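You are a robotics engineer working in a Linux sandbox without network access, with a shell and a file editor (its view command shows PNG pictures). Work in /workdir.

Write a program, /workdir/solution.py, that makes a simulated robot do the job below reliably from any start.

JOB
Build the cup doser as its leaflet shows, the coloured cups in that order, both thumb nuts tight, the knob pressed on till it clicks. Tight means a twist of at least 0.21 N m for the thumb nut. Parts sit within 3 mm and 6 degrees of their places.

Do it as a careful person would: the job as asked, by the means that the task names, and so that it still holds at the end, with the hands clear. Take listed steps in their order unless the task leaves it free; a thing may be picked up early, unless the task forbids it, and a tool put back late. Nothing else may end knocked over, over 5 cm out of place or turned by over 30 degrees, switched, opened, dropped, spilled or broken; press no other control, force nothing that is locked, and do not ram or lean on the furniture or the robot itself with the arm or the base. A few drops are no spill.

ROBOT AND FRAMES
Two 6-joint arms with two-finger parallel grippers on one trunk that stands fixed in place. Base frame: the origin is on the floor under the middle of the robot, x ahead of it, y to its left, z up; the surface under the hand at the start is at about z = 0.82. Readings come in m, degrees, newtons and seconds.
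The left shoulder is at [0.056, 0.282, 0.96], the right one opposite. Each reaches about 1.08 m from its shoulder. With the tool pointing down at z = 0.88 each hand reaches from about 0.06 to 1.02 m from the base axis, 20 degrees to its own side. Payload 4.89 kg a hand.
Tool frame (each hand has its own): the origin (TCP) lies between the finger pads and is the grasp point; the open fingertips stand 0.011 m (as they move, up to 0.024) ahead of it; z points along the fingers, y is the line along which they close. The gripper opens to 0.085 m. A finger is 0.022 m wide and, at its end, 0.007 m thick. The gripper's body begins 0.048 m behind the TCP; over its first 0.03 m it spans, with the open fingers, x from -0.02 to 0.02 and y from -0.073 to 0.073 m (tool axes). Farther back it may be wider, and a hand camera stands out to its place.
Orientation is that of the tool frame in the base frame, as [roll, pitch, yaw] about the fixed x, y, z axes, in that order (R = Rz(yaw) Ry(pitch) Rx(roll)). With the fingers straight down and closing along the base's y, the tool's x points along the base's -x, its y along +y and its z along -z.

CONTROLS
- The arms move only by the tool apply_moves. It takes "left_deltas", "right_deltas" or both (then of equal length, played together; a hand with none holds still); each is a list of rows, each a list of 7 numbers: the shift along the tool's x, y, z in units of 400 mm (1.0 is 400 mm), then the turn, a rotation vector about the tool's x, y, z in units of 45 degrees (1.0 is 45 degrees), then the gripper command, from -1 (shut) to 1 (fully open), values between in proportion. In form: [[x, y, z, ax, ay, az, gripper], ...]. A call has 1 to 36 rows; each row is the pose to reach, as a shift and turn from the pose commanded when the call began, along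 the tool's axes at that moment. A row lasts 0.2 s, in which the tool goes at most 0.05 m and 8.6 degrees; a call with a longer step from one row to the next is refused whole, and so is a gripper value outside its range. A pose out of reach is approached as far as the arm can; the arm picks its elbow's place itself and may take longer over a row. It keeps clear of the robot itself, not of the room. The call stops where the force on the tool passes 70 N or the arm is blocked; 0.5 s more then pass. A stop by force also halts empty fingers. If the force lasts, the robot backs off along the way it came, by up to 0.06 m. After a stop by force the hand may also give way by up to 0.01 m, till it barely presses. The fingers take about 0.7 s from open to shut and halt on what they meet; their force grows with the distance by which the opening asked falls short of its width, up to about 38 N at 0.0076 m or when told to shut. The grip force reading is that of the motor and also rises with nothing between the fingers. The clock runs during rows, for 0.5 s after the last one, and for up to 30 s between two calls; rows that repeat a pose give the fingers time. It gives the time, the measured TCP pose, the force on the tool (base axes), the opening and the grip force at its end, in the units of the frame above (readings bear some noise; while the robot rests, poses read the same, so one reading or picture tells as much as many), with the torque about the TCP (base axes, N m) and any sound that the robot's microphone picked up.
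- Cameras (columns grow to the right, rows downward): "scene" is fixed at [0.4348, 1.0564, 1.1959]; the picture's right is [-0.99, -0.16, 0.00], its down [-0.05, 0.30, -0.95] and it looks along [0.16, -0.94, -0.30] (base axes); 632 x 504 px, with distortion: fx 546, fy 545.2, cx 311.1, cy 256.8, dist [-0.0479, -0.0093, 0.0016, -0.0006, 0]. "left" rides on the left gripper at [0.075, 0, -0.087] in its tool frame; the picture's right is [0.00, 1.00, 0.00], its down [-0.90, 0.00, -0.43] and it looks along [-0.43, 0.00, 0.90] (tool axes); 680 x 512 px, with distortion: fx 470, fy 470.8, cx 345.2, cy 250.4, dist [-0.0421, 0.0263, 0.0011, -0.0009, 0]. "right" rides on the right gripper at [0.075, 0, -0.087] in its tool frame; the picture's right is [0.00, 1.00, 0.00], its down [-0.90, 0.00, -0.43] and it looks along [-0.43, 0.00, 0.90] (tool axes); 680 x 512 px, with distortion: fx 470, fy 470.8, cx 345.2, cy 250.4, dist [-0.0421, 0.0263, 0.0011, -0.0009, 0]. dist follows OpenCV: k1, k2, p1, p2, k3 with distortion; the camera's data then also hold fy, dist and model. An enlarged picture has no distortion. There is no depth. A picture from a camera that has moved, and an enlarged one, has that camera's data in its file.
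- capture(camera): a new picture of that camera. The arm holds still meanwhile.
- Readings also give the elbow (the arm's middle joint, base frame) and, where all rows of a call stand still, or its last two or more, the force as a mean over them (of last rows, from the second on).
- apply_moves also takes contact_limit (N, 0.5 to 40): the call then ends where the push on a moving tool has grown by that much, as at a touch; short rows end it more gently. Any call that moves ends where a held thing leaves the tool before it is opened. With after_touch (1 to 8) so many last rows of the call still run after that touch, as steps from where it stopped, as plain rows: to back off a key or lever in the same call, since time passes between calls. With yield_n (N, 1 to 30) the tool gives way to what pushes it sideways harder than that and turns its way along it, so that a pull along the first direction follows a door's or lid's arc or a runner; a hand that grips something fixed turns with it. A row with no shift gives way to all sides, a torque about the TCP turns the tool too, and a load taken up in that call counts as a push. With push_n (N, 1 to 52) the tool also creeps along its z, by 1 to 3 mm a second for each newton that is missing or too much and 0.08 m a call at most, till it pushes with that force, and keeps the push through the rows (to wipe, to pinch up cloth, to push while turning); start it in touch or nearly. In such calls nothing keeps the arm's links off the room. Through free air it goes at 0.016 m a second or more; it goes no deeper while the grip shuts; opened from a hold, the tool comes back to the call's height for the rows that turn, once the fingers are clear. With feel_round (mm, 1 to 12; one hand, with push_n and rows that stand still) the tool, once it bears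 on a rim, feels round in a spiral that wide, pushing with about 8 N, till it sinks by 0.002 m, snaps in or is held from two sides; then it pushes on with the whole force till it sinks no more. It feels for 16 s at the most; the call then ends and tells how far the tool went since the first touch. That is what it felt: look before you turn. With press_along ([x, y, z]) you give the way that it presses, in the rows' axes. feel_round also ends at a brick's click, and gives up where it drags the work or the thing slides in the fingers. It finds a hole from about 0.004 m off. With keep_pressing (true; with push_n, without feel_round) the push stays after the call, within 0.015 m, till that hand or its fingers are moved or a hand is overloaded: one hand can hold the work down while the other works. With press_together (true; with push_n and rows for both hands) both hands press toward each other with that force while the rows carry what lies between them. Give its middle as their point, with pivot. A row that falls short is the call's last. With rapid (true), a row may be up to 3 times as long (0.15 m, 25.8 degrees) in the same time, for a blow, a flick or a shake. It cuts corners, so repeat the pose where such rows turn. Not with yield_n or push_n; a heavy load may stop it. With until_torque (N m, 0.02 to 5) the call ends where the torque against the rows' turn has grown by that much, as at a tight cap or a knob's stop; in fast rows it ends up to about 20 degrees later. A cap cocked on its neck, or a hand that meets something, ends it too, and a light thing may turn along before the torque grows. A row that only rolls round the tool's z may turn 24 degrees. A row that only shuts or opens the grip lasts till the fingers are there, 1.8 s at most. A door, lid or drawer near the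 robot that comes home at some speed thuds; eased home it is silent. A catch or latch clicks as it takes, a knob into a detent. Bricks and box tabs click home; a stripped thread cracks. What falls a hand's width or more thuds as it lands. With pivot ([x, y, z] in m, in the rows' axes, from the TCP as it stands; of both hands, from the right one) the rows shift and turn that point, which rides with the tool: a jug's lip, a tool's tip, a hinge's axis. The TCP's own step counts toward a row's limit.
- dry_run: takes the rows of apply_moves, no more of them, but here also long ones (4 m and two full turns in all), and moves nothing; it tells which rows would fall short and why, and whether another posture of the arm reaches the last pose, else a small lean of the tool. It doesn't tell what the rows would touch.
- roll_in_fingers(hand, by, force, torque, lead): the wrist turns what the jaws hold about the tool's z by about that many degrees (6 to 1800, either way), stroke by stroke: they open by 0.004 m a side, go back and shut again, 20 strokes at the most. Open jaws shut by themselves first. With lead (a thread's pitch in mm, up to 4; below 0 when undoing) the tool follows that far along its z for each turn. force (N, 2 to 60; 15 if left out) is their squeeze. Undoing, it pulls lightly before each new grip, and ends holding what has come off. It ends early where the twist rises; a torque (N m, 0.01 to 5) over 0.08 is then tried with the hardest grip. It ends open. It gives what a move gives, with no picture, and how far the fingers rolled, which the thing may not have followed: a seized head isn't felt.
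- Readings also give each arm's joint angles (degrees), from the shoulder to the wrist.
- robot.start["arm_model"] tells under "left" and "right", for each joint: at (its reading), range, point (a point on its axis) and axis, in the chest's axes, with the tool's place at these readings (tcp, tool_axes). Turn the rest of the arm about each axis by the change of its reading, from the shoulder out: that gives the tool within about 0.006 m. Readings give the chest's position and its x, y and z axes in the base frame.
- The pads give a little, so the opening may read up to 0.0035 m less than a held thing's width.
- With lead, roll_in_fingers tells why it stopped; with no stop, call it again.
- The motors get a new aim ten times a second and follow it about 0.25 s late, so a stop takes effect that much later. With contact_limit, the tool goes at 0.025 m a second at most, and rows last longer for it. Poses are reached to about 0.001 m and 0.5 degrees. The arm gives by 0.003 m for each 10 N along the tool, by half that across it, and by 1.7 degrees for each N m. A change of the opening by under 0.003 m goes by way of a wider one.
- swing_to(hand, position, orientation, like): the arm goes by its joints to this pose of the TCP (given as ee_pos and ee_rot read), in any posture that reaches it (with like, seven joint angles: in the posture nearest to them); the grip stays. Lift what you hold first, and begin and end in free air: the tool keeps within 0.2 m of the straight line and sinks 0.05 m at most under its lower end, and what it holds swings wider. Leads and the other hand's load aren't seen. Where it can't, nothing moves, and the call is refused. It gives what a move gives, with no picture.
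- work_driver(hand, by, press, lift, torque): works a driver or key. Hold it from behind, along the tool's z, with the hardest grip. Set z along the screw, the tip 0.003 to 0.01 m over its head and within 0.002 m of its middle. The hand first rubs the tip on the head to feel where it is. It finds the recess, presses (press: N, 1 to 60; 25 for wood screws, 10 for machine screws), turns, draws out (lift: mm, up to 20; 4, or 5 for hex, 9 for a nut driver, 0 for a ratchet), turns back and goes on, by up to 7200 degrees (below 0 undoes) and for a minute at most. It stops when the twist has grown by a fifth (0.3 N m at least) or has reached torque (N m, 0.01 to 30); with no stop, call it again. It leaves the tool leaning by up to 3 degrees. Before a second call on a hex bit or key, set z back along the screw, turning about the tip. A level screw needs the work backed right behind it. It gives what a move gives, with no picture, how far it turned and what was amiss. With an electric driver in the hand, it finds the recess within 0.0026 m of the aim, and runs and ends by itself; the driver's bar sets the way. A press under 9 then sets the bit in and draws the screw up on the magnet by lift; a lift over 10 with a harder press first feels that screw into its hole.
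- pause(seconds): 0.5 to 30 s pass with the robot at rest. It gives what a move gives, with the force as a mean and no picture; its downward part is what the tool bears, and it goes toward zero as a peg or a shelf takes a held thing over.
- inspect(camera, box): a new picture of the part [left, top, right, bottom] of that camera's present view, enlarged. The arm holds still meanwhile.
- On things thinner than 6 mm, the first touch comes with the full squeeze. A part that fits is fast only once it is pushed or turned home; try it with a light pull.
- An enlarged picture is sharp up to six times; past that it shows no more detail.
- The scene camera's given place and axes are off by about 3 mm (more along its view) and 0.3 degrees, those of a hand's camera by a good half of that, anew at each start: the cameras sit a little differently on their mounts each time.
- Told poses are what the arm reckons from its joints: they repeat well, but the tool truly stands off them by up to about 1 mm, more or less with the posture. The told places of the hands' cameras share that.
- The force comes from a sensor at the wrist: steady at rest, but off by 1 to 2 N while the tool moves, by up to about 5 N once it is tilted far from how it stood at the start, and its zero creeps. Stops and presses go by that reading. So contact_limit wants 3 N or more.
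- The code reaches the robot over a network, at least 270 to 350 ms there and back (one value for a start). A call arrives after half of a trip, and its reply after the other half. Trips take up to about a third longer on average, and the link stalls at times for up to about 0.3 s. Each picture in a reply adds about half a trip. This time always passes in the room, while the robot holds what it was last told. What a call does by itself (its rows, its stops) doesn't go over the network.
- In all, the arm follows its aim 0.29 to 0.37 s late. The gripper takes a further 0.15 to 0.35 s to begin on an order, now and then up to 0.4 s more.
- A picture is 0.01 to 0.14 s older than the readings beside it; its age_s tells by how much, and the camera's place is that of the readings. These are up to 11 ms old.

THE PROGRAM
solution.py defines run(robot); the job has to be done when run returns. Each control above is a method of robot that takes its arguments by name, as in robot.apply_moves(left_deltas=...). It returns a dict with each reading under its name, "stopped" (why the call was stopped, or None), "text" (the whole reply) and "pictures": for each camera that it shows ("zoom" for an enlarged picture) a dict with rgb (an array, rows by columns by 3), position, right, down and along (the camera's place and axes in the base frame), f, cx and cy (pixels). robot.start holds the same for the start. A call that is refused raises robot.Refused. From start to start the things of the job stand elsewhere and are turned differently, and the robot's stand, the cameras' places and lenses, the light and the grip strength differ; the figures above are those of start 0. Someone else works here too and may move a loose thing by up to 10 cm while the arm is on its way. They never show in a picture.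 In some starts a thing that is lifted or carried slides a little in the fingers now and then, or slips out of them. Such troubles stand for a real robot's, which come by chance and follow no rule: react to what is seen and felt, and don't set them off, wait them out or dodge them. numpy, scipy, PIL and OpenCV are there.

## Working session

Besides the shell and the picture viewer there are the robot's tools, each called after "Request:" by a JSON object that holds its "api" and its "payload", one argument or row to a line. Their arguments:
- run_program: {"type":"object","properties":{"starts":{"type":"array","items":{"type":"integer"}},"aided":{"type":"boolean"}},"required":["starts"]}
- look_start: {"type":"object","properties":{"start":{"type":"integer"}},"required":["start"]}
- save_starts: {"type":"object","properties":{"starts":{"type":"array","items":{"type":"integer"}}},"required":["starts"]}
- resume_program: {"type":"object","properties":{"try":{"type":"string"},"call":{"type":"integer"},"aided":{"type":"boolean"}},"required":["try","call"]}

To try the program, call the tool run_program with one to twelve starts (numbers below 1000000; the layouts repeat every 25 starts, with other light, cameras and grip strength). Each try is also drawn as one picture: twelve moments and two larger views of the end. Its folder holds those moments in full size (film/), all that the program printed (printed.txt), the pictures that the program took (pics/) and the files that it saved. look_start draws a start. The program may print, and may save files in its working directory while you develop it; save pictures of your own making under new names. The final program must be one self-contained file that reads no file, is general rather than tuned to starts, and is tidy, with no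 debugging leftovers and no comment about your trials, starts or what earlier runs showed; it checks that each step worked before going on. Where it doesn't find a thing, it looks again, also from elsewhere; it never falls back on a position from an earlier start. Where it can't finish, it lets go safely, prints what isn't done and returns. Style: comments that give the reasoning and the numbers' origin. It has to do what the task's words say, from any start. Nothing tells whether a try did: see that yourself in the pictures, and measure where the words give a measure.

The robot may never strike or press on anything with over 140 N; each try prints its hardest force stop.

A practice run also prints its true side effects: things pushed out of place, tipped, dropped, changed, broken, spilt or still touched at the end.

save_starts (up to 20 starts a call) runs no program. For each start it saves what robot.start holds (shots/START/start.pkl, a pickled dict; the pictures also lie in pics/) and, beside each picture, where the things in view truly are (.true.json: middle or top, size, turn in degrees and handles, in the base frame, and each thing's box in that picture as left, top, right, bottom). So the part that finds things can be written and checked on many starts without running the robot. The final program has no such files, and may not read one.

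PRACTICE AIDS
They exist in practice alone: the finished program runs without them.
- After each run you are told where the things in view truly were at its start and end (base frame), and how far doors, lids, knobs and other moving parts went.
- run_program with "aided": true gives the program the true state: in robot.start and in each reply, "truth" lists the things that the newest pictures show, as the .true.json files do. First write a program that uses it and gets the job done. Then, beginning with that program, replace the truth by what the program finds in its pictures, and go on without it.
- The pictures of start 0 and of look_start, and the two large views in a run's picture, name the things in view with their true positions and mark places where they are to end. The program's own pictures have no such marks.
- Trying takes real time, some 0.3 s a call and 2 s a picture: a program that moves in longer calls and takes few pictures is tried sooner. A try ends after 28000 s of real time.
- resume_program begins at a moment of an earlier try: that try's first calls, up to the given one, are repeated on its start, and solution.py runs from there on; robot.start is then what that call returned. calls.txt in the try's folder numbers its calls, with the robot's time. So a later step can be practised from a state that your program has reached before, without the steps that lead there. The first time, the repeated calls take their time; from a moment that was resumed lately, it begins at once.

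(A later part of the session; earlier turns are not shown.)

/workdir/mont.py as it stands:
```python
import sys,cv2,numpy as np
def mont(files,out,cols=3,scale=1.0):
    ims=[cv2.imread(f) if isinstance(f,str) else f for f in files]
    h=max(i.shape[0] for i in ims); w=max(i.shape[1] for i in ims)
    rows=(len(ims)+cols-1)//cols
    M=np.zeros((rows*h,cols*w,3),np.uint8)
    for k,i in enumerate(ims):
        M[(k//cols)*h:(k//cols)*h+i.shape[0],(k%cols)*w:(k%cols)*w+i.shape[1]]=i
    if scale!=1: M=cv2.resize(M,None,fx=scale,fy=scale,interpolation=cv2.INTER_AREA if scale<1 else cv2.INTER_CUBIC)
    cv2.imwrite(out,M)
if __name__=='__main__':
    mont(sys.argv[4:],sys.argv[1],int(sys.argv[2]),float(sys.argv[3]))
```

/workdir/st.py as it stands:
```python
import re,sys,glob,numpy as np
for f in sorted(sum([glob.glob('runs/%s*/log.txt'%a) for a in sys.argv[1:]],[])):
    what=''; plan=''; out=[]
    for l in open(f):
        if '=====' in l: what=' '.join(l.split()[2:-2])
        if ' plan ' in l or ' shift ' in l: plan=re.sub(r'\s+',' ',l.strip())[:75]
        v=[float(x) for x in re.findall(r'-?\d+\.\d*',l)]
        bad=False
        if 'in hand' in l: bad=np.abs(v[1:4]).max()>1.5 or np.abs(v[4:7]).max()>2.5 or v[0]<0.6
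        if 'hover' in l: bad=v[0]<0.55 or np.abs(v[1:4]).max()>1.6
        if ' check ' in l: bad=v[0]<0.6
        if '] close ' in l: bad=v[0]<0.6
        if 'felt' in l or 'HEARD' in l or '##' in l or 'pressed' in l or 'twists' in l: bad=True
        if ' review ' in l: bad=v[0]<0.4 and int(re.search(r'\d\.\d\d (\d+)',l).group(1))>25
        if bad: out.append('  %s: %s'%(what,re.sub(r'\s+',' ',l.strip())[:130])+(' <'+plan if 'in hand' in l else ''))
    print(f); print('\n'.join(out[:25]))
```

Request:
{"api": "run_program", "payload": {
  "starts": [50,52,56,57,61,62,63,64,66,67,69,70]
}}

```text
start 50: the program ran to its end; ended at 1357 s after 458 calls; force stops 0; side effects: none; picture: runs/018_start50/film.png
truly, at the start (base frame, m): brass collar middle [0.549, 0.547, 0.839], turned -142.0 degrees; cup wheel middle [0.696, 0.415, 0.845], turned -90.0 degrees; green dose cup middle [0.626, -0.109, 0.85], turned -90.0 degrees; yellow dose cup middle [0.728, -0.28, 0.84], turned -93.0 degrees; red dose cup middle [0.555, -0.158, 0.85], turned 176.0 degrees; green dose cup middle [0.562, -0.079, 0.85], turned 101.0 degrees; yellow dose cup middle [0.687, -0.165, 0.85], turned 177.0 degrees; red dose cup middle [0.798, -0.103, 0.834], turned 91.0 degrees; blue bridge middle [0.746, 0.19, 0.846], turned -90.0 degrees; feed throat middle [0.825, -0.012, 0.852], turned 90.0 degrees; black spacer middle [0.832, 0.443, 0.846], turned 77.0 degrees; black spacer middle [0.574, 0.442, 0.855], turned -62.0 degrees; thumb nut middle [0.679, -0.101, 0.838], turned 13.0 degrees; thumb nut middle [0.57, 0.002, 0.838], turned 83.0 degrees; spindle knob middle [0.836, 0.489, 0.831], turned 39.0 degrees; doser base middle [0.62, 0.19, 0.875], turned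 -90.0 degrees
truly, at the end (base frame, m): cup wheel middle [0.62, 0.191, 0.879], turned -90.0 degrees; green dose cup middle [0.62, 0.143, 0.866], turned -132.0 degrees; yellow dose cup middle [0.661, 0.167, 0.866], turned -92.0 degrees; red dose cup middle [0.579, 0.167, 0.866], turned 174.0 degrees; green dose cup middle [0.62, 0.239, 0.866], turned 59.0 degrees; yellow dose cup middle [0.578, 0.215, 0.866], turned -176.0 degrees; red dose cup middle [0.662, 0.215, 0.866], turned -177.0 degrees; blue bridge middle [0.62, 0.19, 0.901], turned -90.0 degrees; feed throat middle [0.621, 0.142, 0.921], turned 106.0 degrees; black spacer middle [0.62, 0.085, 0.871], turned 81.0 degrees; black spacer middle [0.621, 0.295, 0.871], turned -64.0 degrees; thumb nut middle [0.62, 0.085, 0.913], turned -11.0 degrees; thumb nut middle [0.62, 0.295, 0.913], turned 47.0 degrees; spindle knob middle [0.62, 0.19, 0.917], turned 42.0 degrees; check scale tare button middle [0.549, -0.635, 0.839], slid to -0.0 (shut 0.0, open 0.002); check scale middle [0.635, -0.58, 0.829], turned -90.0 degrees
truly, parts that move: reset button slides from 0 (shut) to 4 (open) mm: -0 at the start, -0 to -0 on the way, -0 at the end; outfeed guard slides from 0 (shut) to 380 (open) mm: 0 at the start, 0 to 0 on the way, 0 at the end; check scale tare button slides from 0 (shut) to 2 (open) mm: -0 at the start, -0 to -0 on the way, -0 at the end
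[87] Trying again: no free way for the left hand
[457] Done.

start 52: the program ran to its end; ended at 1218 s after 416 calls; force stops 0; side effects: none; picture: runs/018_start52/film.png
truly, at the start (base frame, m): brass collar middle [0.633, 0.53, 0.835], turned 27.0 degrees; cup wheel middle [0.669, 0.352, 0.845], turned 9.0 degrees; green dose cup middle [0.772, -0.292, 0.85], turned 16.0 degrees; yellow dose cup middle [0.802, 0.073, 0.84], turned 6.0 degrees; red dose cup middle [0.583, -0.149, 0.85], turned -167.0 degrees; green dose cup middle [0.814, 0.001, 0.84], turned -168.0 degrees; yellow dose cup middle [0.798, -0.065, 0.84], turned 6.0 degrees; red dose cup middle [0.596, -0.33, 0.85], turned 46.0 degrees; blue bridge middle [0.746, 0.09, 0.846], turned -90.0 degrees; feed throat middle [0.746, -0.366, 0.852], turned -89.0 degrees; black spacer middle [0.679, 0.5, 0.855], turned -70.0 degrees; black spacer middle [0.585, 0.499, 0.855], turned -103.0 degrees; thumb nut middle [0.589, -0.09, 0.838], turned -163.0 degrees; thumb nut middle [0.68, -0.237, 0.838], turned 58.0 degrees; spindle knob middle [0.807, 0.313, 0.831], turned -34.0 degrees; doser base middle [0.62, 0.09, 0.875], turned -90.0 degrees
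truly, at the end (base frame, m): cup wheel middle [0.62, 0.09, 0.879], turned 30.0 degrees; green dose cup middle [0.62, 0.042, 0.866], turned -42.0 degrees; yellow dose cup middle [0.578, 0.114, 0.866], turned 8.0 degrees; red dose cup middle [0.662, 0.113, 0.866], turned -164.0 degrees; green dose cup middle [0.62, 0.139, 0.866], turned 156.0 degrees; yellow dose cup middle [0.661, 0.066, 0.866], turned 11.0 degrees; red dose cup middle [0.578, 0.066, 0.866], turned 50.0 degrees; blue bridge middle [0.62, 0.089, 0.901], turned -90.0 degrees; feed throat middle [0.619, 0.041, 0.921], turned -60.0 degrees; black spacer middle [0.62, -0.016, 0.871], turned -70.0 degrees; black spacer middle [0.62, 0.195, 0.871], turned -107.0 degrees; thumb nut middle [0.62, 0.195, 0.913], turned 160.0 degrees; thumb nut middle [0.62, -0.015, 0.913], turned 36.0 degrees; spindle knob middle [0.62, 0.09, 0.917], turned -32.0 degrees; check scale tare button middle [0.549, -0.735, 0.839], slid to -0.0 (shut 0.0, open 0.002)
truly, parts that move: reset button slides from 0 (shut) to 4 (open) mm: -0 at the start, -0 to -0 on the way, -0 at the end; gauge plunger slides from 0 (shut) to 45 (open) mm: -0 at the start, -0 to -0 on the way, -0 at the end; check scale tare button slides from 0 (shut) to 2 (open) mm: -0 at the start, -0 to -0 on the way, -0 at the end
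[415] Done.

start 56: the program ran to its end; ended at 1297 s after 454 calls; force stops 0; side effects: none; picture: runs/018_start56/film.png
truly, at the start (base frame, m): brass collar middle [0.9, 0.428, 0.829], turned 24.0 degrees; cup wheel middle [0.796, 0.315, 0.845], turned -90.0 degrees; green dose cup middle [0.765, -0.078, 0.85], turned 136.0 degrees; yellow dose cup middle [0.676, -0.209, 0.85], turned -9.0 degrees; red dose cup middle [0.751, -0.359, 0.84], turned 135.0 degrees; green dose cup middle [0.854, -0.101, 0.85], turned 95.0 degrees; yellow dose cup middle [0.906, 0.002, 0.84], turned -42.0 degrees; red dose cup middle [0.849, -0.185, 0.85], turned -87.0 degrees; blue bridge middle [0.846, 0.09, 0.846], turned -90.0 degrees; feed throat middle [0.781, -0.249, 0.862], turned 6.0 degrees; black spacer middle [0.757, 0.418, 0.855], turned 135.0 degrees; black spacer middle [0.7, 0.471, 0.855], turned 179.0 degrees; thumb nut middle [0.898, -0.149, 0.828], turned 107.0 degrees; thumb nut middle [0.875, -0.271, 0.838], turned 120.0 degrees; spindle knob middle [0.829, 0.509, 0.841], turned -174.0 degrees; doser base middle [0.72, 0.09, 0.875], turned -90.0 degrees
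truly, at the end (base frame, m): cup wheel middle [0.72, 0.09, 0.879], turned -91.0 degrees; green dose cup middle [0.721, 0.138, 0.866], turned 107.0 degrees; yellow dose cup middle [0.761, 0.065, 0.866], turned -11.0 degrees; red dose cup middle [0.678, 0.067, 0.866], turned 140.0 degrees; green dose cup middle [0.719, 0.043, 0.866], turned 54.0 degrees; yellow dose cup middle [0.679, 0.115, 0.866], turned -36.0 degrees; red dose cup middle [0.762, 0.113, 0.866], turned -91.0 degrees; blue bridge middle [0.72, 0.089, 0.901], turned -90.0 degrees; feed throat middle [0.72, 0.04, 0.921], turned 23.0 degrees; black spacer middle [0.721, 0.195, 0.871], turned 136.0 degrees; black spacer middle [0.72, -0.015, 0.871], turned 177.0 degrees; thumb nut middle [0.721, 0.195, 0.913], turned 85.0 degrees; thumb nut middle [0.72, -0.015, 0.913], turned 92.0 degrees; spindle knob middle [0.72, 0.09, 0.917], turned 152.0 degrees
truly, parts that move: reset button slides from 0 (shut) to 4 (open) mm: -0 at the start, -0 to -0 on the way, -0 at the end; gauge plunger slides from 0 (shut) to 45 (open) mm: -0 at the start, -0 to -0 on the way, -0 at the end; outfeed guard slides from 0 (shut) to 380 (open) mm: 0 at the start, 0 to 0 on the way, 0 at the end; emergency stop button slides from 0 (shut) to 8 (open) mm: 0 at the start, 0 to 0 on the way, 0 at the end
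[453] Done.

start 57: the program ran to its end; ended at 1253 s after 440 calls; force stops 0; side effects: none; picture: runs/018_start57/film.png
truly, at the start (base frame, m): brass collar middle [0.579, 0.341, 0.839], turned 165.0 degrees; cup wheel middle [0.696, 0.315, 0.845], turned -90.0 degrees; green dose cup middle [0.833, -0.175, 0.84], turned -112.0 degrees; yellow dose cup middle [0.812, 0.029, 0.84], turned -174.0 degrees; red dose cup middle [0.574, -0.335, 0.85], turned 178.0 degrees; green dose cup middle [0.678, -0.183, 0.85], turned 74.0 degrees; yellow dose cup middle [0.819, -0.093, 0.84], turned 58.0 degrees; red dose cup middle [0.759, -0.364, 0.84], turned 1.0 degrees; blue bridge middle [0.746, 0.09, 0.846], turned -90.0 degrees; feed throat middle [0.68, -0.256, 0.862], turned 149.0 degrees; black spacer middle [0.778, 0.532, 0.846], turned -14.0 degrees; black spacer middle [0.828, 0.424, 0.846], turned -45.0 degrees; thumb nut middle [0.564, -0.08, 0.838], turned 105.0 degrees; thumb nut middle [0.654, -0.094, 0.838], turned 111.0 degrees; spindle knob middle [0.574, 0.481, 0.841], turned 148.0 degrees; doser base middle [0.62, 0.09, 0.875], turned -90.0 degrees
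truly, at the end (base frame, m): cup wheel middle [0.62, 0.09, 0.879], turned -90.0 degrees; green dose cup middle [0.62, 0.042, 0.866], turned -151.0 degrees; yellow dose cup middle [0.578, 0.115, 0.866], turned -179.0 degrees; red dose cup middle [0.662, 0.114, 0.866], turned -180.0 degrees; green dose cup middle [0.62, 0.139, 0.866], turned 92.0 degrees; yellow dose cup middle [0.662, 0.067, 0.866], turned 59.0 degrees; red dose cup middle [0.578, 0.067, 0.866], turned 0.0 degrees; blue bridge middle [0.62, 0.09, 0.901], turned -90.0 degrees; feed throat middle [0.62, 0.043, 0.921], turned 166.0 degrees; black spacer middle [0.62, -0.015, 0.871], turned -15.0 degrees; black spacer middle [0.621, 0.195, 0.871], turned -46.0 degrees; thumb nut middle [0.62, 0.196, 0.913], turned 86.0 degrees; thumb nut middle [0.62, -0.014, 0.913], turned 104.0 degrees; spindle knob middle [0.62, 0.091, 0.917], turned 148.0 degrees; check scale tare button middle [0.549, -0.735, 0.839], slid to -0.0 (shut 0.0, open 0.002)
truly, parts that move: reset button slides from 0 (shut) to 4 (open) mm: -0 at the start, -0 to -0 on the way, -0 at the end; gauge plunger slides from 0 (shut) to 45 (open) mm: -0 at the start, -0 to -0 on the way, -0 at the end; check scale tare button slides from 0 (shut) to 2 (open) mm: -0 at the start, -0 to -0 on the way, -0 at the end
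[156] Trying again: the red cup slipped out of the fingers
[439] Done.

start 61: the program ran to its end; ended at 1414 s after 486 calls; force stops 0; side effects: none; picture: runs/018_start61/film.png
truly, at the start (base frame, m): brass collar middle [0.814, 0.478, 0.835], turned -148.0 degrees; cup wheel middle [0.746, 0.265, 0.845], turned -90.0 degrees; green dose cup middle [0.86, -0.327, 0.834], turned 83.0 degrees; yellow dose cup middle [0.801, -0.413, 0.84], turned -128.0 degrees; red dose cup middle [0.784, -0.272, 0.85], turned -93.0 degrees; green dose cup middle [0.86, -0.006, 0.84], turned 166.0 degrees; yellow dose cup middle [0.806, -0.145, 0.85], turned 102.0 degrees; red dose cup middle [0.729, -0.148, 0.85], turned 88.0 degrees; blue bridge middle [0.796, 0.04, 0.846], turned -90.0 degrees; feed throat middle [0.64, -0.131, 0.862], turned -178.0 degrees; black spacer middle [0.728, 0.495, 0.846], turned -32.0 degrees; black spacer middle [0.64, 0.46, 0.855], turned 163.0 degrees; thumb nut middle [0.606, -0.283, 0.838], turned -164.0 degrees; thumb nut middle [0.724, -0.426, 0.828], turned 90.0 degrees; spindle knob middle [0.697, 0.419, 0.841], turned 38.0 degrees; doser base middle [0.67, 0.04, 0.875], turned -90.0 degrees
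truly, at the end (base frame, m): cup wheel middle [0.67, 0.04, 0.879], turned -90.0 degrees; green dose cup middle [0.669, -0.008, 0.866], turned 110.0 degrees; yellow dose cup middle [0.711, 0.016, 0.866], turned -130.0 degrees; red dose cup middle [0.628, 0.016, 0.866], turned -91.0 degrees; green dose cup middle [0.671, 0.087, 0.866], turned 139.0 degrees; yellow dose cup middle [0.629, 0.064, 0.866], turned 99.0 degrees; red dose cup middle [0.712, 0.064, 0.866], turned 84.0 degrees; blue bridge middle [0.67, 0.04, 0.901], turned -90.0 degrees; feed throat middle [0.67, -0.007, 0.921], turned -177.0 degrees; black spacer middle [0.67, -0.066, 0.871], turned -37.0 degrees; black spacer middle [0.67, 0.144, 0.871], turned 164.0 degrees; thumb nut middle [0.67, 0.145, 0.913], turned 172.0 degrees; thumb nut middle [0.67, -0.065, 0.913], turned 11.0 degrees; spindle knob middle [0.67, 0.04, 0.917], turned 41.0 degrees
truly, parts that move: reset button slides from 0 (shut) to 4 (open) mm: -0 at the start, -0 to -0 on the way, -0 at the end; outfeed guard slides from 0 (shut) to 380 (open) mm: 0 at the start, 0 to 0 on the way, 0 at the end; gauge plunger slides from 0 (shut) to 45 (open) mm: -0 at the start, -0 to -0 on the way, -0 at the end
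[225] Trying again: the yellow cup has moved
[485] Done.

start 62: the program ran to its end; ended at 1252 s after 428 calls; force stops 0; side effects: none; picture: runs/018_start62/film.png
truly, at the start (base frame, m): brass collar middle [0.507, 0.346, 0.839], turned 93.0 degrees; cup wheel middle [0.646, 0.315, 0.845], turned -90.0 degrees; green dose cup middle [0.522, -0.225, 0.85], turned 98.0 degrees; yellow dose cup middle [0.592, -0.162, 0.85], turned -90.0 degrees; red dose cup middle [0.641, -0.225, 0.85], turned -4.0 degrees; green dose cup middle [0.544, -0.383, 0.834], turned 161.0 degrees; yellow dose cup middle [0.768, -0.165, 0.84], turned 163.0 degrees; red dose cup middle [0.756, -0.237, 0.84], turned 118.0 degrees; blue bridge middle [0.696, 0.09, 0.846], turned -90.0 degrees; feed throat middle [0.712, -0.351, 0.852], turned 87.0 degrees; black spacer middle [0.513, 0.514, 0.855], turned 10.0 degrees; black spacer middle [0.738, 0.528, 0.846], turned -92.0 degrees; thumb nut middle [0.601, -0.375, 0.828], turned -53.0 degrees; thumb nut middle [0.574, -0.099, 0.838], turned -44.0 degrees; spindle knob middle [0.753, 0.426, 0.831], turned -75.0 degrees; doser base middle [0.57, 0.09, 0.875], turned -90.0 degrees
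truly, at the end (base frame, m): cup wheel middle [0.57, 0.09, 0.879], turned -91.0 degrees; green dose cup middle [0.57, 0.138, 0.866], turned 56.0 degrees; yellow dose cup middle [0.529, 0.114, 0.866], turned -100.0 degrees; red dose cup middle [0.612, 0.113, 0.866], turned 0.0 degrees; green dose cup middle [0.568, 0.042, 0.866], turned -156.0 degrees; yellow dose cup middle [0.611, 0.066, 0.866], turned 159.0 degrees; red dose cup middle [0.527, 0.066, 0.866], turned 120.0 degrees; blue bridge middle [0.57, 0.089, 0.901], turned -90.0 degrees; feed throat middle [0.57, 0.042, 0.921], turned 101.0 degrees; black spacer middle [0.57, 0.195, 0.871], turned 11.0 degrees; black spacer middle [0.569, -0.016, 0.871], turned -102.0 degrees; thumb nut middle [0.57, -0.015, 0.913], turned -132.0 degrees; thumb nut middle [0.57, 0.195, 0.913], turned -35.0 degrees; spindle knob middle [0.57, 0.09, 0.917], turned -74.0 degrees; red cap middle [0.561, 0.679, 0.83], turned -90.0 degrees; check scale tare button middle [0.499, -0.735, 0.839], slid to -0.0 (shut 0.0, open 0.002)
truly, parts that move: reset button slides from 0 (shut) to 4 (open) mm: -0 at the start, -0 to -0 on the way, -0 at the end; outfeed guard slides from 0 (shut) to 380 (open) mm: 0 at the start, 0 to 0 on the way, 0 at the end; check scale tare button slides from 0 (shut) to 2 (open) mm: -0 at the start, -0 to -0 on the way, -0 at the end
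[427] Done.

start 63: the program ran to its end; ended at 1304 s after 439 calls; force stops 0; side effects: none; picture: runs/018_start63/film.png
truly, at the start (base frame, m): brass collar middle [0.789, 0.517, 0.834], turned -1.0 degrees; cup wheel middle [0.696, 0.415, 0.845], turned -90.0 degrees; green dose cup middle [0.653, 0.013, 0.85], turned -115.0 degrees; yellow dose cup middle [0.687, -0.229, 0.85], turned 136.0 degrees; red dose cup middle [0.591, -0.078, 0.85], turned 171.0 degrees; green dose cup middle [0.663, -0.082, 0.85], turned 142.0 degrees; yellow dose cup middle [0.557, -0.221, 0.85], turned -67.0 degrees; red dose cup middle [0.8, 0.041, 0.84], turned -79.0 degrees; blue bridge middle [0.746, 0.19, 0.846], turned -90.0 degrees; feed throat middle [0.758, -0.205, 0.862], turned -19.0 degrees; black spacer middle [0.609, 0.586, 0.855], turned -121.0 degrees; black spacer middle [0.82, 0.354, 0.846], turned -8.0 degrees; thumb nut middle [0.597, -0.136, 0.838], turned 73.0 degrees; thumb nut middle [0.784, -0.078, 0.833], turned 101.0 degrees; spindle knob middle [0.554, 0.404, 0.841], turned 55.0 degrees; doser base middle [0.62, 0.19, 0.875], turned -90.0 degrees
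truly, at the end (base frame, m): cup wheel middle [0.62, 0.19, 0.879], turned -90.0 degrees; green dose cup middle [0.62, 0.238, 0.866], turned -133.0 degrees; yellow dose cup middle [0.662, 0.166, 0.866], turned 134.0 degrees; red dose cup middle [0.579, 0.167, 0.866], turned 173.0 degrees; green dose cup middle [0.62, 0.143, 0.866], turned 104.0 degrees; yellow dose cup middle [0.579, 0.215, 0.866], turned -66.0 degrees; red dose cup middle [0.662, 0.214, 0.866], turned -78.0 degrees; blue bridge middle [0.62, 0.19, 0.901], turned -90.0 degrees; feed throat middle [0.621, 0.141, 0.921], turned 6.0 degrees; black spacer middle [0.62, 0.086, 0.871], turned -118.0 degrees; black spacer middle [0.621, 0.295, 0.871], turned -5.0 degrees; thumb nut middle [0.62, 0.085, 0.913], turned 49.0 degrees; thumb nut middle [0.62, 0.295, 0.913], turned 85.0 degrees; spindle knob middle [0.62, 0.19, 0.917], turned 60.0 degrees; check scale tare button middle [0.549, -0.635, 0.839], slid to -0.0 (shut 0.0, open 0.002); check scale middle [0.635, -0.58, 0.829], turned -90.0 degrees
truly, parts that move: reset button slides from 0 (shut) to 4 (open) mm: -0 at the start, -0 to -0 on the way, -0 at the end; outfeed guard slides from 0 (shut) to 380 (open) mm: 0 at the start, 0 to 0 on the way, 0 at the end; check scale tare button slides from 0 (shut) to 2 (open) mm: -0 at the start, -0 to -0 on the way, -0 at the end
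[49] Trying again: the collar has moved
[438] Done.

start 64: the program ran to its end; ended at 1328 s after 446 calls; force stops 0; side effects: none; picture: runs/018_start64/film.png
truly, at the start (base frame, m): brass collar middle [0.599, 0.473, 0.839], turned -101.0 degrees; cup wheel middle [0.797, 0.431, 0.845], turned 162.0 degrees; green dose cup middle [0.617, -0.131, 0.85], turned 162.0 degrees; yellow dose cup middle [0.734, -0.123, 0.85], turned 122.0 degrees; red dose cup middle [0.619, -0.257, 0.84], turned -141.0 degrees; green dose cup middle [0.732, -0.185, 0.85], turned 42.0 degrees; yellow dose cup middle [0.844, -0.146, 0.84], turned 170.0 degrees; red dose cup middle [0.753, -0.253, 0.84], turned -63.0 degrees; blue bridge middle [0.796, 0.19, 0.846], turned -90.0 degrees; feed throat middle [0.838, -0.225, 0.852], turned 32.0 degrees; black spacer middle [0.661, 0.548, 0.855], turned -105.0 degrees; black spacer middle [0.793, 0.656, 0.83], turned -177.0 degrees; thumb nut middle [0.684, -0.264, 0.828], turned 98.0 degrees; thumb nut middle [0.64, 0.017, 0.838], turned -32.0 degrees; spindle knob middle [0.682, 0.588, 0.841], turned 85.0 degrees; doser base middle [0.67, 0.19, 0.875], turned -90.0 degrees
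truly, at the end (base frame, m): cup wheel middle [0.67, 0.19, 0.879], turned 151.0 degrees; green dose cup middle [0.67, 0.237, 0.866], turned -151.0 degrees; yellow dose cup middle [0.628, 0.213, 0.866], turned 119.0 degrees; red dose cup middle [0.628, 0.165, 0.866], turned -140.0 degrees; green dose cup middle [0.671, 0.142, 0.866], turned 1.0 degrees; yellow dose cup middle [0.711, 0.166, 0.866], turned 129.0 degrees; red dose cup middle [0.711, 0.214, 0.866], turned -75.0 degrees; blue bridge middle [0.67, 0.19, 0.901], turned -90.0 degrees; feed throat middle [0.669, 0.142, 0.921], turned 49.0 degrees; black spacer middle [0.67, 0.296, 0.871], turned -101.0 degrees; black spacer middle [0.67, 0.085, 0.871], turned 108.0 degrees; thumb nut middle [0.67, 0.085, 0.913], turned 157.0 degrees; thumb nut middle [0.67, 0.295, 0.913], turned -83.0 degrees; spindle knob middle [0.67, 0.19, 0.917], turned 85.0 degrees
truly, parts that move: reset button slides from 0 (shut) to 4 (open) mm: -0 at the start, -0 to -0 on the way, -0 at the end; gauge plunger slides from 0 (shut) to 45 (open) mm: -0 at the start, -0 to -0 on the way, -0 at the end
[291] Trying again: the thumb nut slipped out of the fingers
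[445] Done.

start 66: the program ran to its end; ended at 1295 s after 439 calls; force stops 0; side effects: none; picture: runs/018_start66/film.png
truly, at the start (base frame, m): brass collar middle [0.53, 0.355, 0.839], turned -90.0 degrees; cup wheel middle [0.646, 0.365, 0.845], turned -90.0 degrees; green dose cup middle [0.725, -0.087, 0.85], turned -146.0 degrees; yellow dose cup middle [0.758, 0.13, 0.84], turned -144.0 degrees; red dose cup middle [0.753, 0.046, 0.84], turned -15.0 degrees; green dose cup middle [0.537, -0.104, 0.85], turned 100.0 degrees; yellow dose cup middle [0.594, -0.313, 0.84], turned -2.0 degrees; red dose cup middle [0.628, -0.046, 0.85], turned -112.0 degrees; blue bridge middle [0.696, 0.14, 0.846], turned -90.0 degrees; feed throat middle [0.679, -0.194, 0.862], turned -24.0 degrees; black spacer middle [0.651, 0.592, 0.846], turned 80.0 degrees; black spacer middle [0.626, 0.489, 0.855], turned 17.0 degrees; thumb nut middle [0.536, -0.301, 0.83], turned 93.0 degrees; thumb nut middle [0.601, -0.171, 0.838], turned -23.0 degrees; spindle knob middle [0.74, 0.479, 0.831], turned -169.0 degrees; gauge plunger middle [0.8, -0.4, 1.096], slid to -0.0 (shut 0.0, open 0.045)
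truly, at the end (base frame, m): cup wheel middle [0.57, 0.14, 0.879], turned -91.0 degrees; green dose cup middle [0.569, 0.093, 0.866], turned 178.0 degrees; yellow dose cup middle [0.529, 0.165, 0.866], turned -145.0 degrees; red dose cup middle [0.612, 0.164, 0.866], turned -9.0 degrees; green dose cup middle [0.571, 0.188, 0.866], turned 57.0 degrees; red dose cup middle [0.529, 0.117, 0.866], turned -115.0 degrees; blue bridge middle [0.57, 0.139, 0.901], turned -90.0 degrees; feed throat middle [0.571, 0.091, 0.921], turned 0.0 degrees; black spacer middle [0.57, 0.035, 0.871], turned 74.0 degrees; black spacer middle [0.57, 0.245, 0.871], turned 17.0 degrees; thumb nut middle [0.57, 0.035, 0.913], turned 76.0 degrees; thumb nut middle [0.57, 0.245, 0.913], turned -48.0 degrees; spindle knob middle [0.57, 0.14, 0.917], turned 145.0 degrees; check scale tare button middle [0.499, -0.685, 0.839], slid to -0.0 (shut 0.0, open 0.002); check scale middle [0.585, -0.63, 0.829], turned -90.0 degrees
truly, parts that move: gauge plunger slides from 0 (shut) to 45 (open) mm: -0 at the start, -0 to -0 on the way, -0 at the end; reset button slides from 0 (shut) to 4 (open) mm: -0 at the start, -0 to -0 on the way, -0 at the end; outfeed guard slides from 0 (shut) to 380 (open) mm: 0 at the start, 0 to 0 on the way, 0 at the end; check scale tare button slides from 0 (shut) to 2 (open) mm: -0 at the start, -0 to -0 on the way, -0 at the end
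[438] Done.

start 67: the program ran to its end; ended at 1354 s after 479 calls; force stops 0; side effects: none; picture: runs/018_start67/film.png
truly, at the start (base frame, m): brass collar middle [0.856, 0.309, 0.829], turned -8.0 degrees; cup wheel middle [0.744, 0.388, 0.845], turned 175.0 degrees; green dose cup middle [0.729, -0.243, 0.85], turned -74.0 degrees; yellow dose cup middle [0.824, -0.317, 0.85], turned -176.0 degrees; red dose cup middle [0.721, -0.119, 0.85], turned -100.0 degrees; green dose cup middle [0.634, -0.069, 0.85], turned -175.0 degrees; yellow dose cup middle [0.871, -0.126, 0.834], turned 81.0 degrees; red dose cup middle [0.629, -0.258, 0.85], turned -12.0 degrees; blue bridge middle [0.796, 0.09, 0.846], turned -90.0 degrees; feed throat middle [0.71, -0.335, 0.862], turned 106.0 degrees; black spacer middle [0.599, 0.481, 0.855], turned -174.0 degrees; black spacer middle [0.609, 0.392, 0.855], turned 49.0 degrees; thumb nut middle [0.643, -0.369, 0.828], turned 119.0 degrees; thumb nut middle [0.847, -0.268, 0.828], turned -18.0 degrees; spindle knob middle [0.848, 0.161, 0.831], turned 29.0 degrees; doser base middle [0.67, 0.09, 0.875], turned -90.0 degrees
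truly, at the end (base frame, m): cup wheel middle [0.67, 0.09, 0.879], turned 150.0 degrees; green dose cup middle [0.669, 0.043, 0.866], turned -113.0 degrees; yellow dose cup middle [0.711, 0.066, 0.866], turned -174.0 degrees; red dose cup middle [0.712, 0.114, 0.866], turned -98.0 degrees; green dose cup middle [0.67, 0.138, 0.866], turned 126.0 degrees; yellow dose cup middle [0.629, 0.115, 0.866], turned -146.0 degrees; red dose cup middle [0.628, 0.066, 0.866], turned -15.0 degrees; blue bridge middle [0.67, 0.091, 0.901], turned -90.0 degrees; feed throat middle [0.67, 0.043, 0.921], turned 125.0 degrees; black spacer middle [0.67, -0.015, 0.871], turned -180.0 degrees; black spacer middle [0.67, 0.196, 0.871], turned 44.0 degrees; thumb nut middle [0.67, -0.015, 0.913], turned 34.0 degrees; thumb nut middle [0.67, 0.195, 0.913], turned -59.0 degrees; spindle knob middle [0.67, 0.09, 0.917], turned 29.0 degrees
truly, parts that move: reset button slides from 0 (shut) to 4 (open) mm: -0 at the start, -0 to -0 on the way, -0 at the end; gauge plunger slides from 0 (shut) to 45 (open) mm: -0 at the start, -0 to -0 on the way, -0 at the end
[478] Done.

start 69: the program ran to its end; ended at 1343 s after 466 calls; force stops 0; side effects: none; picture: runs/018_start69/film.png
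truly, at the start (base frame, m): brass collar middle [0.724, 0.473, 0.839], turned -150.0 degrees; cup wheel middle [0.746, 0.365, 0.845], turned -90.0 degrees; green dose cup middle [0.611, -0.035, 0.85], turned -63.0 degrees; yellow dose cup middle [0.762, -0.163, 0.85], turned -149.0 degrees; red dose cup middle [0.823, -0.037, 0.85], turned 18.0 degrees; green dose cup middle [0.758, -0.268, 0.85], turned 70.0 degrees; yellow dose cup middle [0.887, -0.08, 0.84], turned -55.0 degrees; red dose cup middle [0.848, -0.205, 0.834], turned -102.0 degrees; blue bridge middle [0.796, 0.14, 0.846], turned -90.0 degrees; feed throat middle [0.672, -0.303, 0.852], turned -10.0 degrees; black spacer middle [0.641, 0.562, 0.855], turned 56.0 degrees; black spacer middle [0.87, 0.281, 0.846], turned 102.0 degrees; thumb nut middle [0.627, -0.166, 0.838], turned 44.0 degrees; thumb nut middle [0.76, -0.02, 0.838], turned -88.0 degrees; spindle knob middle [0.634, 0.445, 0.841], turned 60.0 degrees; gauge plunger middle [0.9, -0.4, 1.096], slid to -0.0 (shut 0.0, open 0.045)
truly, at the end (base frame, m): cup wheel middle [0.67, 0.14, 0.879], turned -90.0 degrees; green dose cup middle [0.669, 0.188, 0.866], turned -99.0 degrees; yellow dose cup middle [0.628, 0.165, 0.866], turned -146.0 degrees; red dose cup middle [0.711, 0.164, 0.866], turned 14.0 degrees; green dose cup middle [0.67, 0.093, 0.866], turned 26.0 degrees; yellow dose cup middle [0.711, 0.116, 0.866], turned -60.0 degrees; red dose cup middle [0.628, 0.117, 0.866], turned 92.0 degrees; blue bridge middle [0.67, 0.139, 0.901], turned -90.0 degrees; feed throat middle [0.671, 0.091, 0.921], turned 6.0 degrees; black spacer middle [0.67, 0.035, 0.871], turned 60.0 degrees; black spacer middle [0.671, 0.245, 0.871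], turned 99.0 degrees; thumb nut middle [0.67, 0.035, 0.913], turned 4.0 degrees; thumb nut middle [0.67, 0.245, 0.913], turned -104.0 degrees; spindle knob middle [0.67, 0.14, 0.917], turned 56.0 degrees; check scale tare button middle [0.599, -0.685, 0.839], slid to -0.0 (shut 0.0, open 0.002)
truly, parts that move: gauge plunger slides from 0 (shut) to 45 (open) mm: -0 at the start, -0 to -0 on the way, -0 at the end; reset button slides from 0 (shut) to 4 (open) mm: -0 at the start, -0 to -0 on the way, -0 at the end; check scale tare button slides from 0 (shut) to 2 (open) mm: -0 at the start, -0 to -0 on the way, -0 at the end
[352] Trying again: the fingers did not close on the thumb nut as they should
[465] Done.

start 70: the program ran to its end; ended at 1323 s after 444 calls; force stops 0; side effects: none; picture: runs/018_start70/film.png
truly, at the start (base frame, m): brass collar middle [0.935, 0.442, 0.829], turned 87.0 degrees; cup wheel middle [0.796, 0.365, 0.845], turned -90.0 degrees; green dose cup middle [0.748, -0.172, 0.85], turned -165.0 degrees; yellow dose cup middle [0.892, -0.024, 0.84], turned 87.0 degrees; red dose cup middle [0.915, 0.21, 0.84], turned 115.0 degrees; green dose cup middle [0.746, -0.107, 0.85], turned 108.0 degrees; yellow dose cup middle [0.659, -0.266, 0.85], turned -83.0 degrees; red dose cup middle [0.907, -0.137, 0.84], turned -174.0 degrees; blue bridge middle [0.846, 0.14, 0.846], turned -90.0 degrees; feed throat middle [0.804, -0.278, 0.862], turned 30.0 degrees; black spacer middle [0.734, 0.547, 0.855], turned 12.0 degrees; black spacer middle [0.902, 0.152, 0.846], turned 43.0 degrees; thumb nut middle [0.652, -0.122, 0.838], turned 107.0 degrees; thumb nut middle [0.803, -0.098, 0.838], turned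 1.0 degrees; spindle knob middle [0.691, 0.458, 0.841], turned -179.0 degrees; gauge plunger middle [0.95, -0.4, 1.096], slid to -0.0 (shut 0.0, open 0.045)
truly, at the end (base frame, m): cup wheel middle [0.719, 0.14, 0.879], turned -91.0 degrees; green dose cup middle [0.718, 0.092, 0.866], turned 150.0 degrees; yellow dose cup middle [0.677, 0.165, 0.866], turned 111.0 degrees; red dose cup middle [0.761, 0.163, 0.866], turned 84.0 degrees; green dose cup middle [0.72, 0.188, 0.866], turned 64.0 degrees; red dose cup middle [0.678, 0.115, 0.866], turned -173.0 degrees; blue bridge middle [0.72, 0.139, 0.901], turned -90.0 degrees; feed throat middle [0.72, 0.091, 0.921], turned 53.0 degrees; black spacer middle [0.72, 0.034, 0.871], turned 15.0 degrees; black spacer middle [0.72, 0.244, 0.871], turned 39.0 degrees; thumb nut middle [0.72, 0.034, 0.913], turned 85.0 degrees; thumb nut middle [0.72, 0.244, 0.913], turned -19.0 degrees; spindle knob middle [0.72, 0.139, 0.917], turned 177.0 degrees
truly, parts that move: gauge plunger slides from 0 (shut) to 45 (open) mm: -0 at the start, -0 to -0 on the way, -0 at the end; reset button slides from 0 (shut) to 4 (open) mm: -0 at the start, -0 to -0 on the way, -0 at the end
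[443] Done.
```

```bash
cd /workdir; python3 st.py 018 | cut -c1-200; python3 mont.py v/m.png 2 0.9 $(ls runs/018_start66/o*.jpg | tail -2) $(ls runs/018_start70/o*.jpg | tail -2)
```

```text
runs/018_start50/log.txt
  red cup: [87] ## Trying again: no free way for the left hand
  thumb nut: [354] twists [ 0. 0. -0.03 0.07 0.12 0.21 0.25 0.26 0.39 0.31] 28.0
  thumb nut: [411] twists [ 0. 0. 0.07 0.1 0.08 0.19 0.11 0.09 0.15 0.09 -0.04 -0.1 0.26 0.29 0.29] 27.8
  feed throat: [457] ## Done.
runs/018_start52/log.txt
  thumb nut: [317] twists [0. 0. 0.03 0.11 0.12 0.17 0.28 0.27] 43.6
  thumb nut: [367] twists [0. 0. 0.3 0.48] 43.9
  feed throat: [415] ## Done.
runs/018_start56/log.txt
  thumb nut: [336] twists [ 0. 0. -0.03 0.08 0.16 0.25 0.23 0.38 0.39] 42.6
  thumb nut: [390] twists [0. 0. 0.09 0.16 0.21 0.26 0.35 0.34] 42.8
  feed throat: [431] felt the right tool went since the first touch: [0.0007, -0.0018, -0.0008] [ 2. -0.3 0.5] [-1.2 1.1 6.7]
  feed throat: [453] ## Done.
runs/018_start57/log.txt
  red cup: [156] ## Trying again: the red cup slipped out of the fingers
  thumb nut: [336] twists [0. 0. 0.07 0.11 0.16 0.25 0.18 0.29 0.36] 29.7
  thumb nut: [392] twists [ 0. 0. 0.07 0.13 0.15 0.1 0.04 -0.04 0.09 0.17 0.25 0.25 0.28 0.39] 29.3
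  feed throat: [439] ## Done.
runs/018_start61/log.txt
  collar: [57] in hand share 0.83 [-0.7 -0.5 -1.7] [-0. 1.7 0. ] <[49] plan left tilt -20 cost 5.7 [90. 15. -0.] [ 0. -20. -0.]
  yellow cup: [225] hover share 0.05 [-0.5 0.5 -0. ]
  yellow cup: [225] ## Trying again: the yellow cup has moved
  yellow cup: [230] close yellow cup score 0.00 lean 81 [ 0.8006 -0.4042 0.8461]
  thumb nut: [371] twists [0. 0. 0.1 0.15 0.09 0.15 0.28 0.28] 40.6
  thumb nut: [391] felt the right tool went since the first touch: [0.0002, 0.0, -0.0002] | stopped in row 3 (right hand): it sank and bears ag
  thumb nut: [400] felt the right tool went since the first touch: [-0.0002, -0.0001, -0.0001] | stopped in row 3 (right hand): it sank and bea
  thumb nut: [437] twists [ 0. 0. 0.07 0.05 -0.03 0.12 0.19 0.28 0.28] 41.0
  feed throat: [485] ## Done.
runs/018_start62/log.txt
  green cup: [172] hover share 0.71 [ 0.6 -2.2 -0.2]
  green cup: [178] in hand share 0.72 [-2.6 0.4 3.9] [ 0.2 1.6 -1.6] <[170] plan right tilt -20 cost 7.5 [-90. 62. -0.] [-50. -20. 0.]
  thumb nut: [325] twists [ 0. 0. 0.06 0.08 0.07 -0.03 0.08 0.11 0.14 0.19 0.43 0.43] 30.5
  thumb nut: [379] twists [0. 0. 0.18 0.01 0.02 0.18 0.22 0.3 0.31] 31.2
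  feed throat: [427] ## Done.
runs/018_start63/log.txt
  collar: [49] hover share 0.07 [ 1.8 -0.3 0. ]
  collar: [49] ## Trying again: the collar has moved
  collar: [54] close collar score 0.00 lean 79 [0.7802 0.5298 0.8481]
  thumb nut: [293] hover share 0.54 [-0.3 0. -0. ]
  thumb nut: [335] twists [ 0. 0. -0.03 0.09 0.15 0.23 0.18 0.31 0.29] 33.5
  thumb nut: [387] twists [ 0. 0. 0.19 0.1 0.1 -0.07 0.16 0.31 0.32] 33.8
  feed throat: [428] felt the right tool went since the first touch: [0.0004, -0.0012, -0.0009] [ 1.4 -0. 0. ] [-3.7 1.8 7.3]
  feed throat: [438] ## Done.
runs/018_start64/log.txt
  red cup: [94] in hand share 0.84 [0.2 1. 0.4] [ 0.4 0.6 -3.5] <[86] plan right tilt -10 cost 4.8 [ 12. -10. -0.] [ 0. -10. 0.]
  spacer: [237] in hand share 0.86 [ 0.7 -0.3 2. ] [-0. -0.3 -0.1] <[229] shift spacer left tilt 70 cost 7.1 [ 93. -20. -0.] [50. 70. 0.] to [ 
  thumb nut: [291] ## Trying again: the thumb nut slipped out of the fingers
  thumb nut: [344] twists [0. 0. 0.2 0.17 0.37 0.34] 36.0
  thumb nut: [396] twists [ 0. 0. 0.1 0.04 -0.04 0.19 0.23 0.27 0.37] 35.3
  feed throat: [445] ## Done.
runs/018_start66/log.txt
  yellow cup: [138] in hand share 0.79 [-1.1 0.7 -2.9] [ 0.1 0. -0. ] <[130] plan right tilt 0 cost 4.7 [-2. -1. 1.] [-1. -0. 0.]
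  yellow cup: [198] in hand share 0.79 [-1. 0.8 -2.5] [ 0. 0.8 -0. ] <[190] plan right tilt 0 cost 3.7 [ 1. -0. -1.] [-1. -0. 0.]
  thumb nut: [319] twists [0. 0. 0.13 0.24 0.28 0.3 ] 31.3
  thumb nut: [373] twists [0. 0. 0.08 0.09 0.14 0.08 0. 0.13 0.25 0.29 0.33] 31.7
  feed throat: [438] ## Done.
runs/018_start67/log.txt
  thumb nut: [363] twists [0. 0. 0.06 0.12 0.19 0.22 0.25 0.34 0.26 0.2 0.16 0.19 0.11 0.1 0.07 0.01 0.02 0.28] 20.4
  thumb nut: [378] in hand share 0.89 [0.1 0.9 0.3] [-0. -3. -0.] <[370] plan right tilt 0 cost 4.4 [63. 2. -0.] [ 0. 0. -0.]
  thumb nut: [430] twists [ 0. 0. 0.06 -0.03 -0.04 0.07 0.08 0.11 0.11 0.2 0.22 0.24 0.23 0.22 0.19 0.11 0.1 0.04 -0.02 0.07 0.27] 20.8
  feed throat: [478] ## Done.
runs/018_start69/log.txt
  bridge: [284] felt the left tool went since the first touch: [0.0008, -0.0002, -0.0003] | stopped in row 3 (left hand): it sank and bears 
  thumb nut: [340] twists [ 0. 0. 0.17 0.1 0.13 0.08 -0.03 0.12 0.12 0.27 0.31] 28.7
  thumb nut: [352] ## Trying again: the fingers did not close on the thumb nut as they should
  thumb nut: [357] close thumb nut score 0.00 lean 178 [ 0.6391 -0.1748 0.84 ]
  thumb nut: [416] twists [0. 0. 0.23 0.23 0.17 0.13 0.04 0.12 0.26 0.29 0.4 ] 29.0
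  feed throat: [465] ## Done.
runs/018_start70/log.txt
  thumb nut: [327] twists [ 0. 0. -0.02 0.12 0.15 0.28 0.24 0.33] 23.5
  thumb nut: [382] twists [0. 0. 0.04 0.11 0.17 0.22 0.31 0.25 0.4 ] 24.3
  feed throat: [443] ## Done.
```

View /workdir/v/m.png

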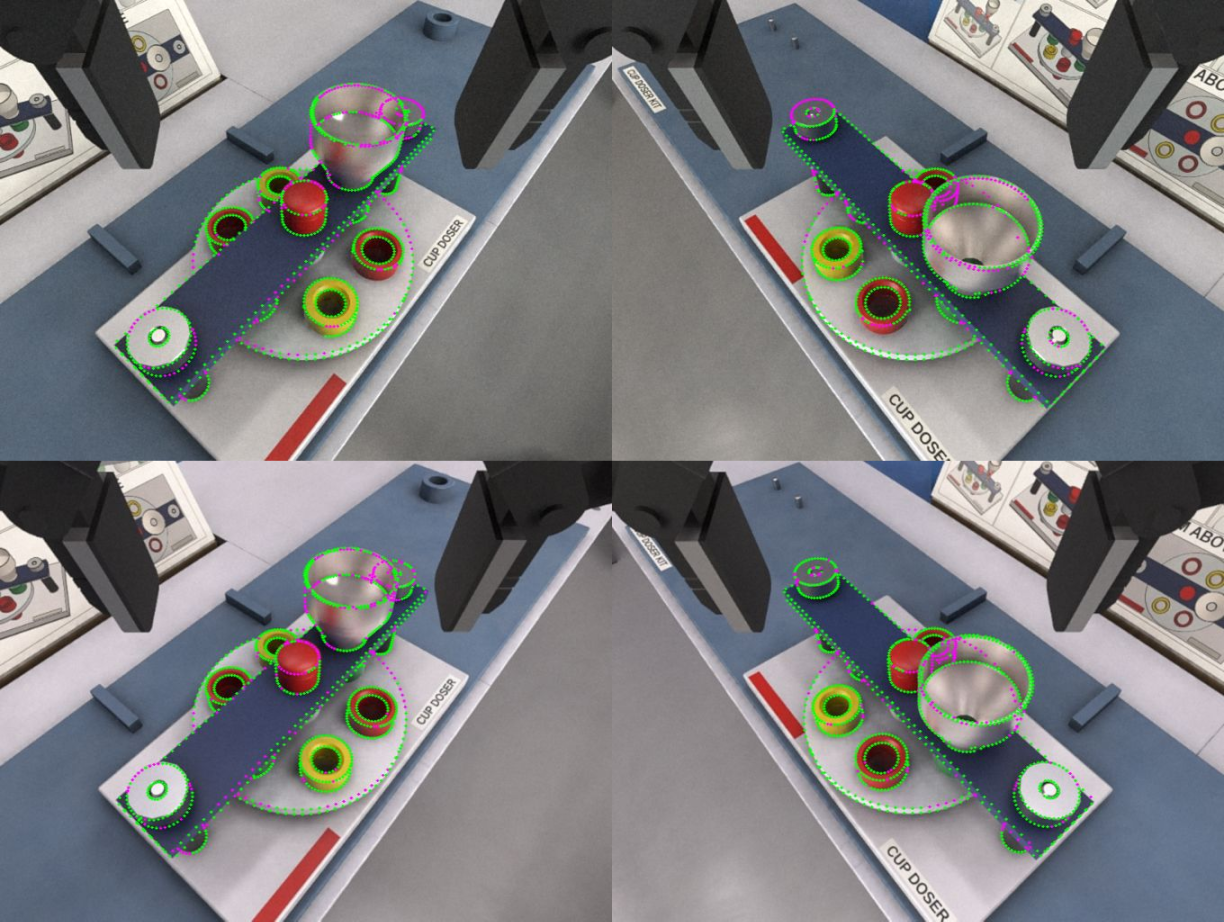

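```bash
cd /workdir && p(){ echo "--- $1"; awk -v a=$2 -v b=$3 '{n=substr($1,2)+0} n>=a&&n<=b' runs/$1/log.txt | grep -v STOP | cut -c1-175; }; p 018_start50 84 110; p 018_start56 420 445; p 018_start63 420 432; p 018_start61 380 412; p 018_start69 275 290; p 018_start62 168 190
```

```text
--- 018_start50
[86] close red cup score 0.85 lean 84 [ 0.7984 -0.1022  0.8355]
[86] shift red cup left tilt 90 cost 6.9 [-161.    6.   -0.] [-0.  7.  0.] to [0.659 0.393 0.843] lean 83
[87] ## Trying again: no free way for the left hand
[91] close red cup score 0.85 lean 84 [ 0.7984 -0.1022  0.8355]
[91] shift red cup left tilt -90 cost 7.2 [19. -6. -0.] [150.  -7.   0.] to [0.656 0.383 0.843] lean 83
[93] hover share 0.80 [ 0.   0.2 -0.1]
[96] grip gap 31.2 of 31.0 miss [-0.  -0.2  0.1] [1.1 0.4 0.6] 27.7
[99] in hand share 0.77 [-0.1 -0.2 -0.2] [-0.  -1.6 -0.9]
[101] down touch [-0.2  0.1 -0. ] [0.9 0.2 0.9]
[107] close red cup score 0.87 lean 84 [0.6393 0.3936 0.8458]
[107] shift red cup left tilt 50 cost 5.2 [-30. -34.  -0.] [-20.  50.   0.] to [0.639 0.393 0.831] lean 0
[109] hover share 0.84 [ 0.4 -0.3 -0.2]
--- 018_start56
[420] hover share 0.87 [-0.2 -0.1 -0.3]
[423] grip gap 54.0 of 53.2 miss [-0.3 -0.7  0.2] [-0.3 -0.5  0.4] 42.7
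[426] in hand share 0.73 [-0.2  0.8 -0.5] [-0.   0.1  0.7]
[430] lowered touch [ 0.1  0.2 15.6] [-0.4 -1.4  0. ] 
[431] felt the right tool went since the first touch: [0.0007, -0.0018, -0.0008] [ 2.  -0.3  0.5] [-1.2  1.1  6.7]
[432] lowered None [ 2.2 -0.2  0.4] [-4.7  0.3 12.7] 
[433] check feed throat share 0.75 [ 1.1 -1.1  0.6] lean 0.9
[436] check feed throat share 0.78 [ 0.6 -1.1  0.4] lean 0.2
[440] wheel [ 0.48  0.34 18.88] askew -1.00 share 0.77
[440] turn back -1.0 red cup [3. 0. 0.]
[443] hover share 0.78 [0.7 0.4 0. ]
--- 018_start63
[420] grip gap 53.2 of 53.2 miss [0.3 0.4 0.9] [-1.   1.8  3.2] 33.1
[423] in hand share 0.69 [ 0.  -0.1  0.1] [ 0.   0.4 -0.3]
[427] lowered touch [ 0.3  0.7 15. ] [ 0.1 -0.4 -0.6] 
[428] felt the right tool went since the first touch: [0.0004, -0.0012, -0.0009] [ 1.4 -0.   0. ] [-3.7  1.8  7.3]
[429] lowered None [ 1.5 -0.   0.1] [-2.7  1.7  9.4] 
[430] check feed throat share 0.71 [ 0.4 -0.6  0.4] lean 0.3
--- 018_start61
[380] hover share 0.74 [-0.  -0.4 -0.1]
[383] grip gap 29.2 of 29.4 miss [ 0.5 -0.5 -0.4] [1.6 0.4 1.1] 41.4
[386] in hand share 0.66 [-0.3 -0.6 -0.9] [ 0. -1. -0.]
[386] base [ 0.11 -0.45 -0.43] 0.65 126
[390] lowered touch [-0.4 -0.2 10.1] [2.8 0.  2.1] 
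[391] felt the right tool went since the first touch: [0.0002, 0.0, -0.0002] | stopped in row 3 (right hand): it sank and bears again, or is held from two sides; the commanded
[392] lowered touch [-0.3 -0.2 10. ] [2.2 0.  1.9] 
[395] in hand share 0.69 [0.  0.5 0.1] [-0. -1. -0.]
[395] base [ 0.19 -0.4  -0.36] 0.65 122
[399] lowered touch [-0.5  0.2  9.9] [1.1 0.1 2. ] 
[400] felt the right tool went since the first touch: [-0.0002, -0.0001, -0.0001] | stopped in row 3 (right hand): it sank and bears again, or is held from two sides; the comm
[401] lowered touch [-0.4  0.2  9.8] [ 1.8 -0.3  3.4] 
[402] check thumb nut share 0.80 [ 1.  -0.2  7.4] lean 0.5
[405] check thumb nut share 0.77 [ 0.5 -0.2  7.9] lean 0.5
[411] roll 1030.0 None [ 1.9 -0.5  1.3] 149.2
--- 018_start69
[276] grip gap 42.1 of 42.0 miss [-0.3 -0.6  0.5] [ 0.4 -0.3  0.5] 28.7
[279] in hand share 0.90 [-0.   0.3 -0.1] [ 0.  -0.1  0.2]
[279] base [ 0.18 -0.05 -0.04] 0.42 53
[283] lowered touch [-0.3 -0.7  4.3] [-0.3 -1.  -2.4] 
[284] felt the left tool went since the first touch: [0.0008, -0.0002, -0.0003] | stopped in row 3 (left hand): it sank and bears again, or is held from two sides; the command
[285] lowered None [ 0.5 -1.4 -0.2] [-0.3 -0.7  2.9] 
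[286] check bridge share 0.79 [ 1.1 -0.6  0.4] lean 0.2
[289] check bridge share 0.89 [ 0.7 -1.   0.4] lean 0.1
[289] ===== thumb nut t=670 cpu=104
--- 018_start62
[170] close green cup score 0.85 lean 82 [ 0.5438 -0.3836  0.8354]
[170] plan right tilt -20 cost 7.5 [-90.  62.  -0.] [-50. -20.   0.]
[172] hover share 0.71 [ 0.6 -2.2 -0.2]
[175] grip gap 31.2 of 31.0 miss [ 0.3  0.2 -0.6] [-1.2 -1.3  2.9] 31.0
[178] slid? 0.72
[178] in hand share 0.72 [-2.6  0.4  3.9] [ 0.2  1.6 -1.6]
[178] wheel [ 0.11 -0.36 19.09] askew -0.03 share 0.77
[180] in hand share 0.73 [ 0.  -0.6  0.1] [-0.   0.4 -0. ]
[180] wheel [ 0.16  0.2  18.68] askew -0.13 share 0.75
[184] lowered None [-0.2 -0.2  0.3] [ 0.6 -0.1  6.1] 
[185] wheel [ 0.09  0.27 18.92] askew -0.68 share 0.83
[185] check green cup share 0.76 [ 0.2 -0.2 -0.1] lean 0.2
[188] wheel [-0.04  0.58 18.56] askew -0.87 share 0.76
[188] check green cup share 0.88 [-0.  -0.1 -0.3] lean 0.6
[188] ===== yellow cup t=436 cpu=83
```

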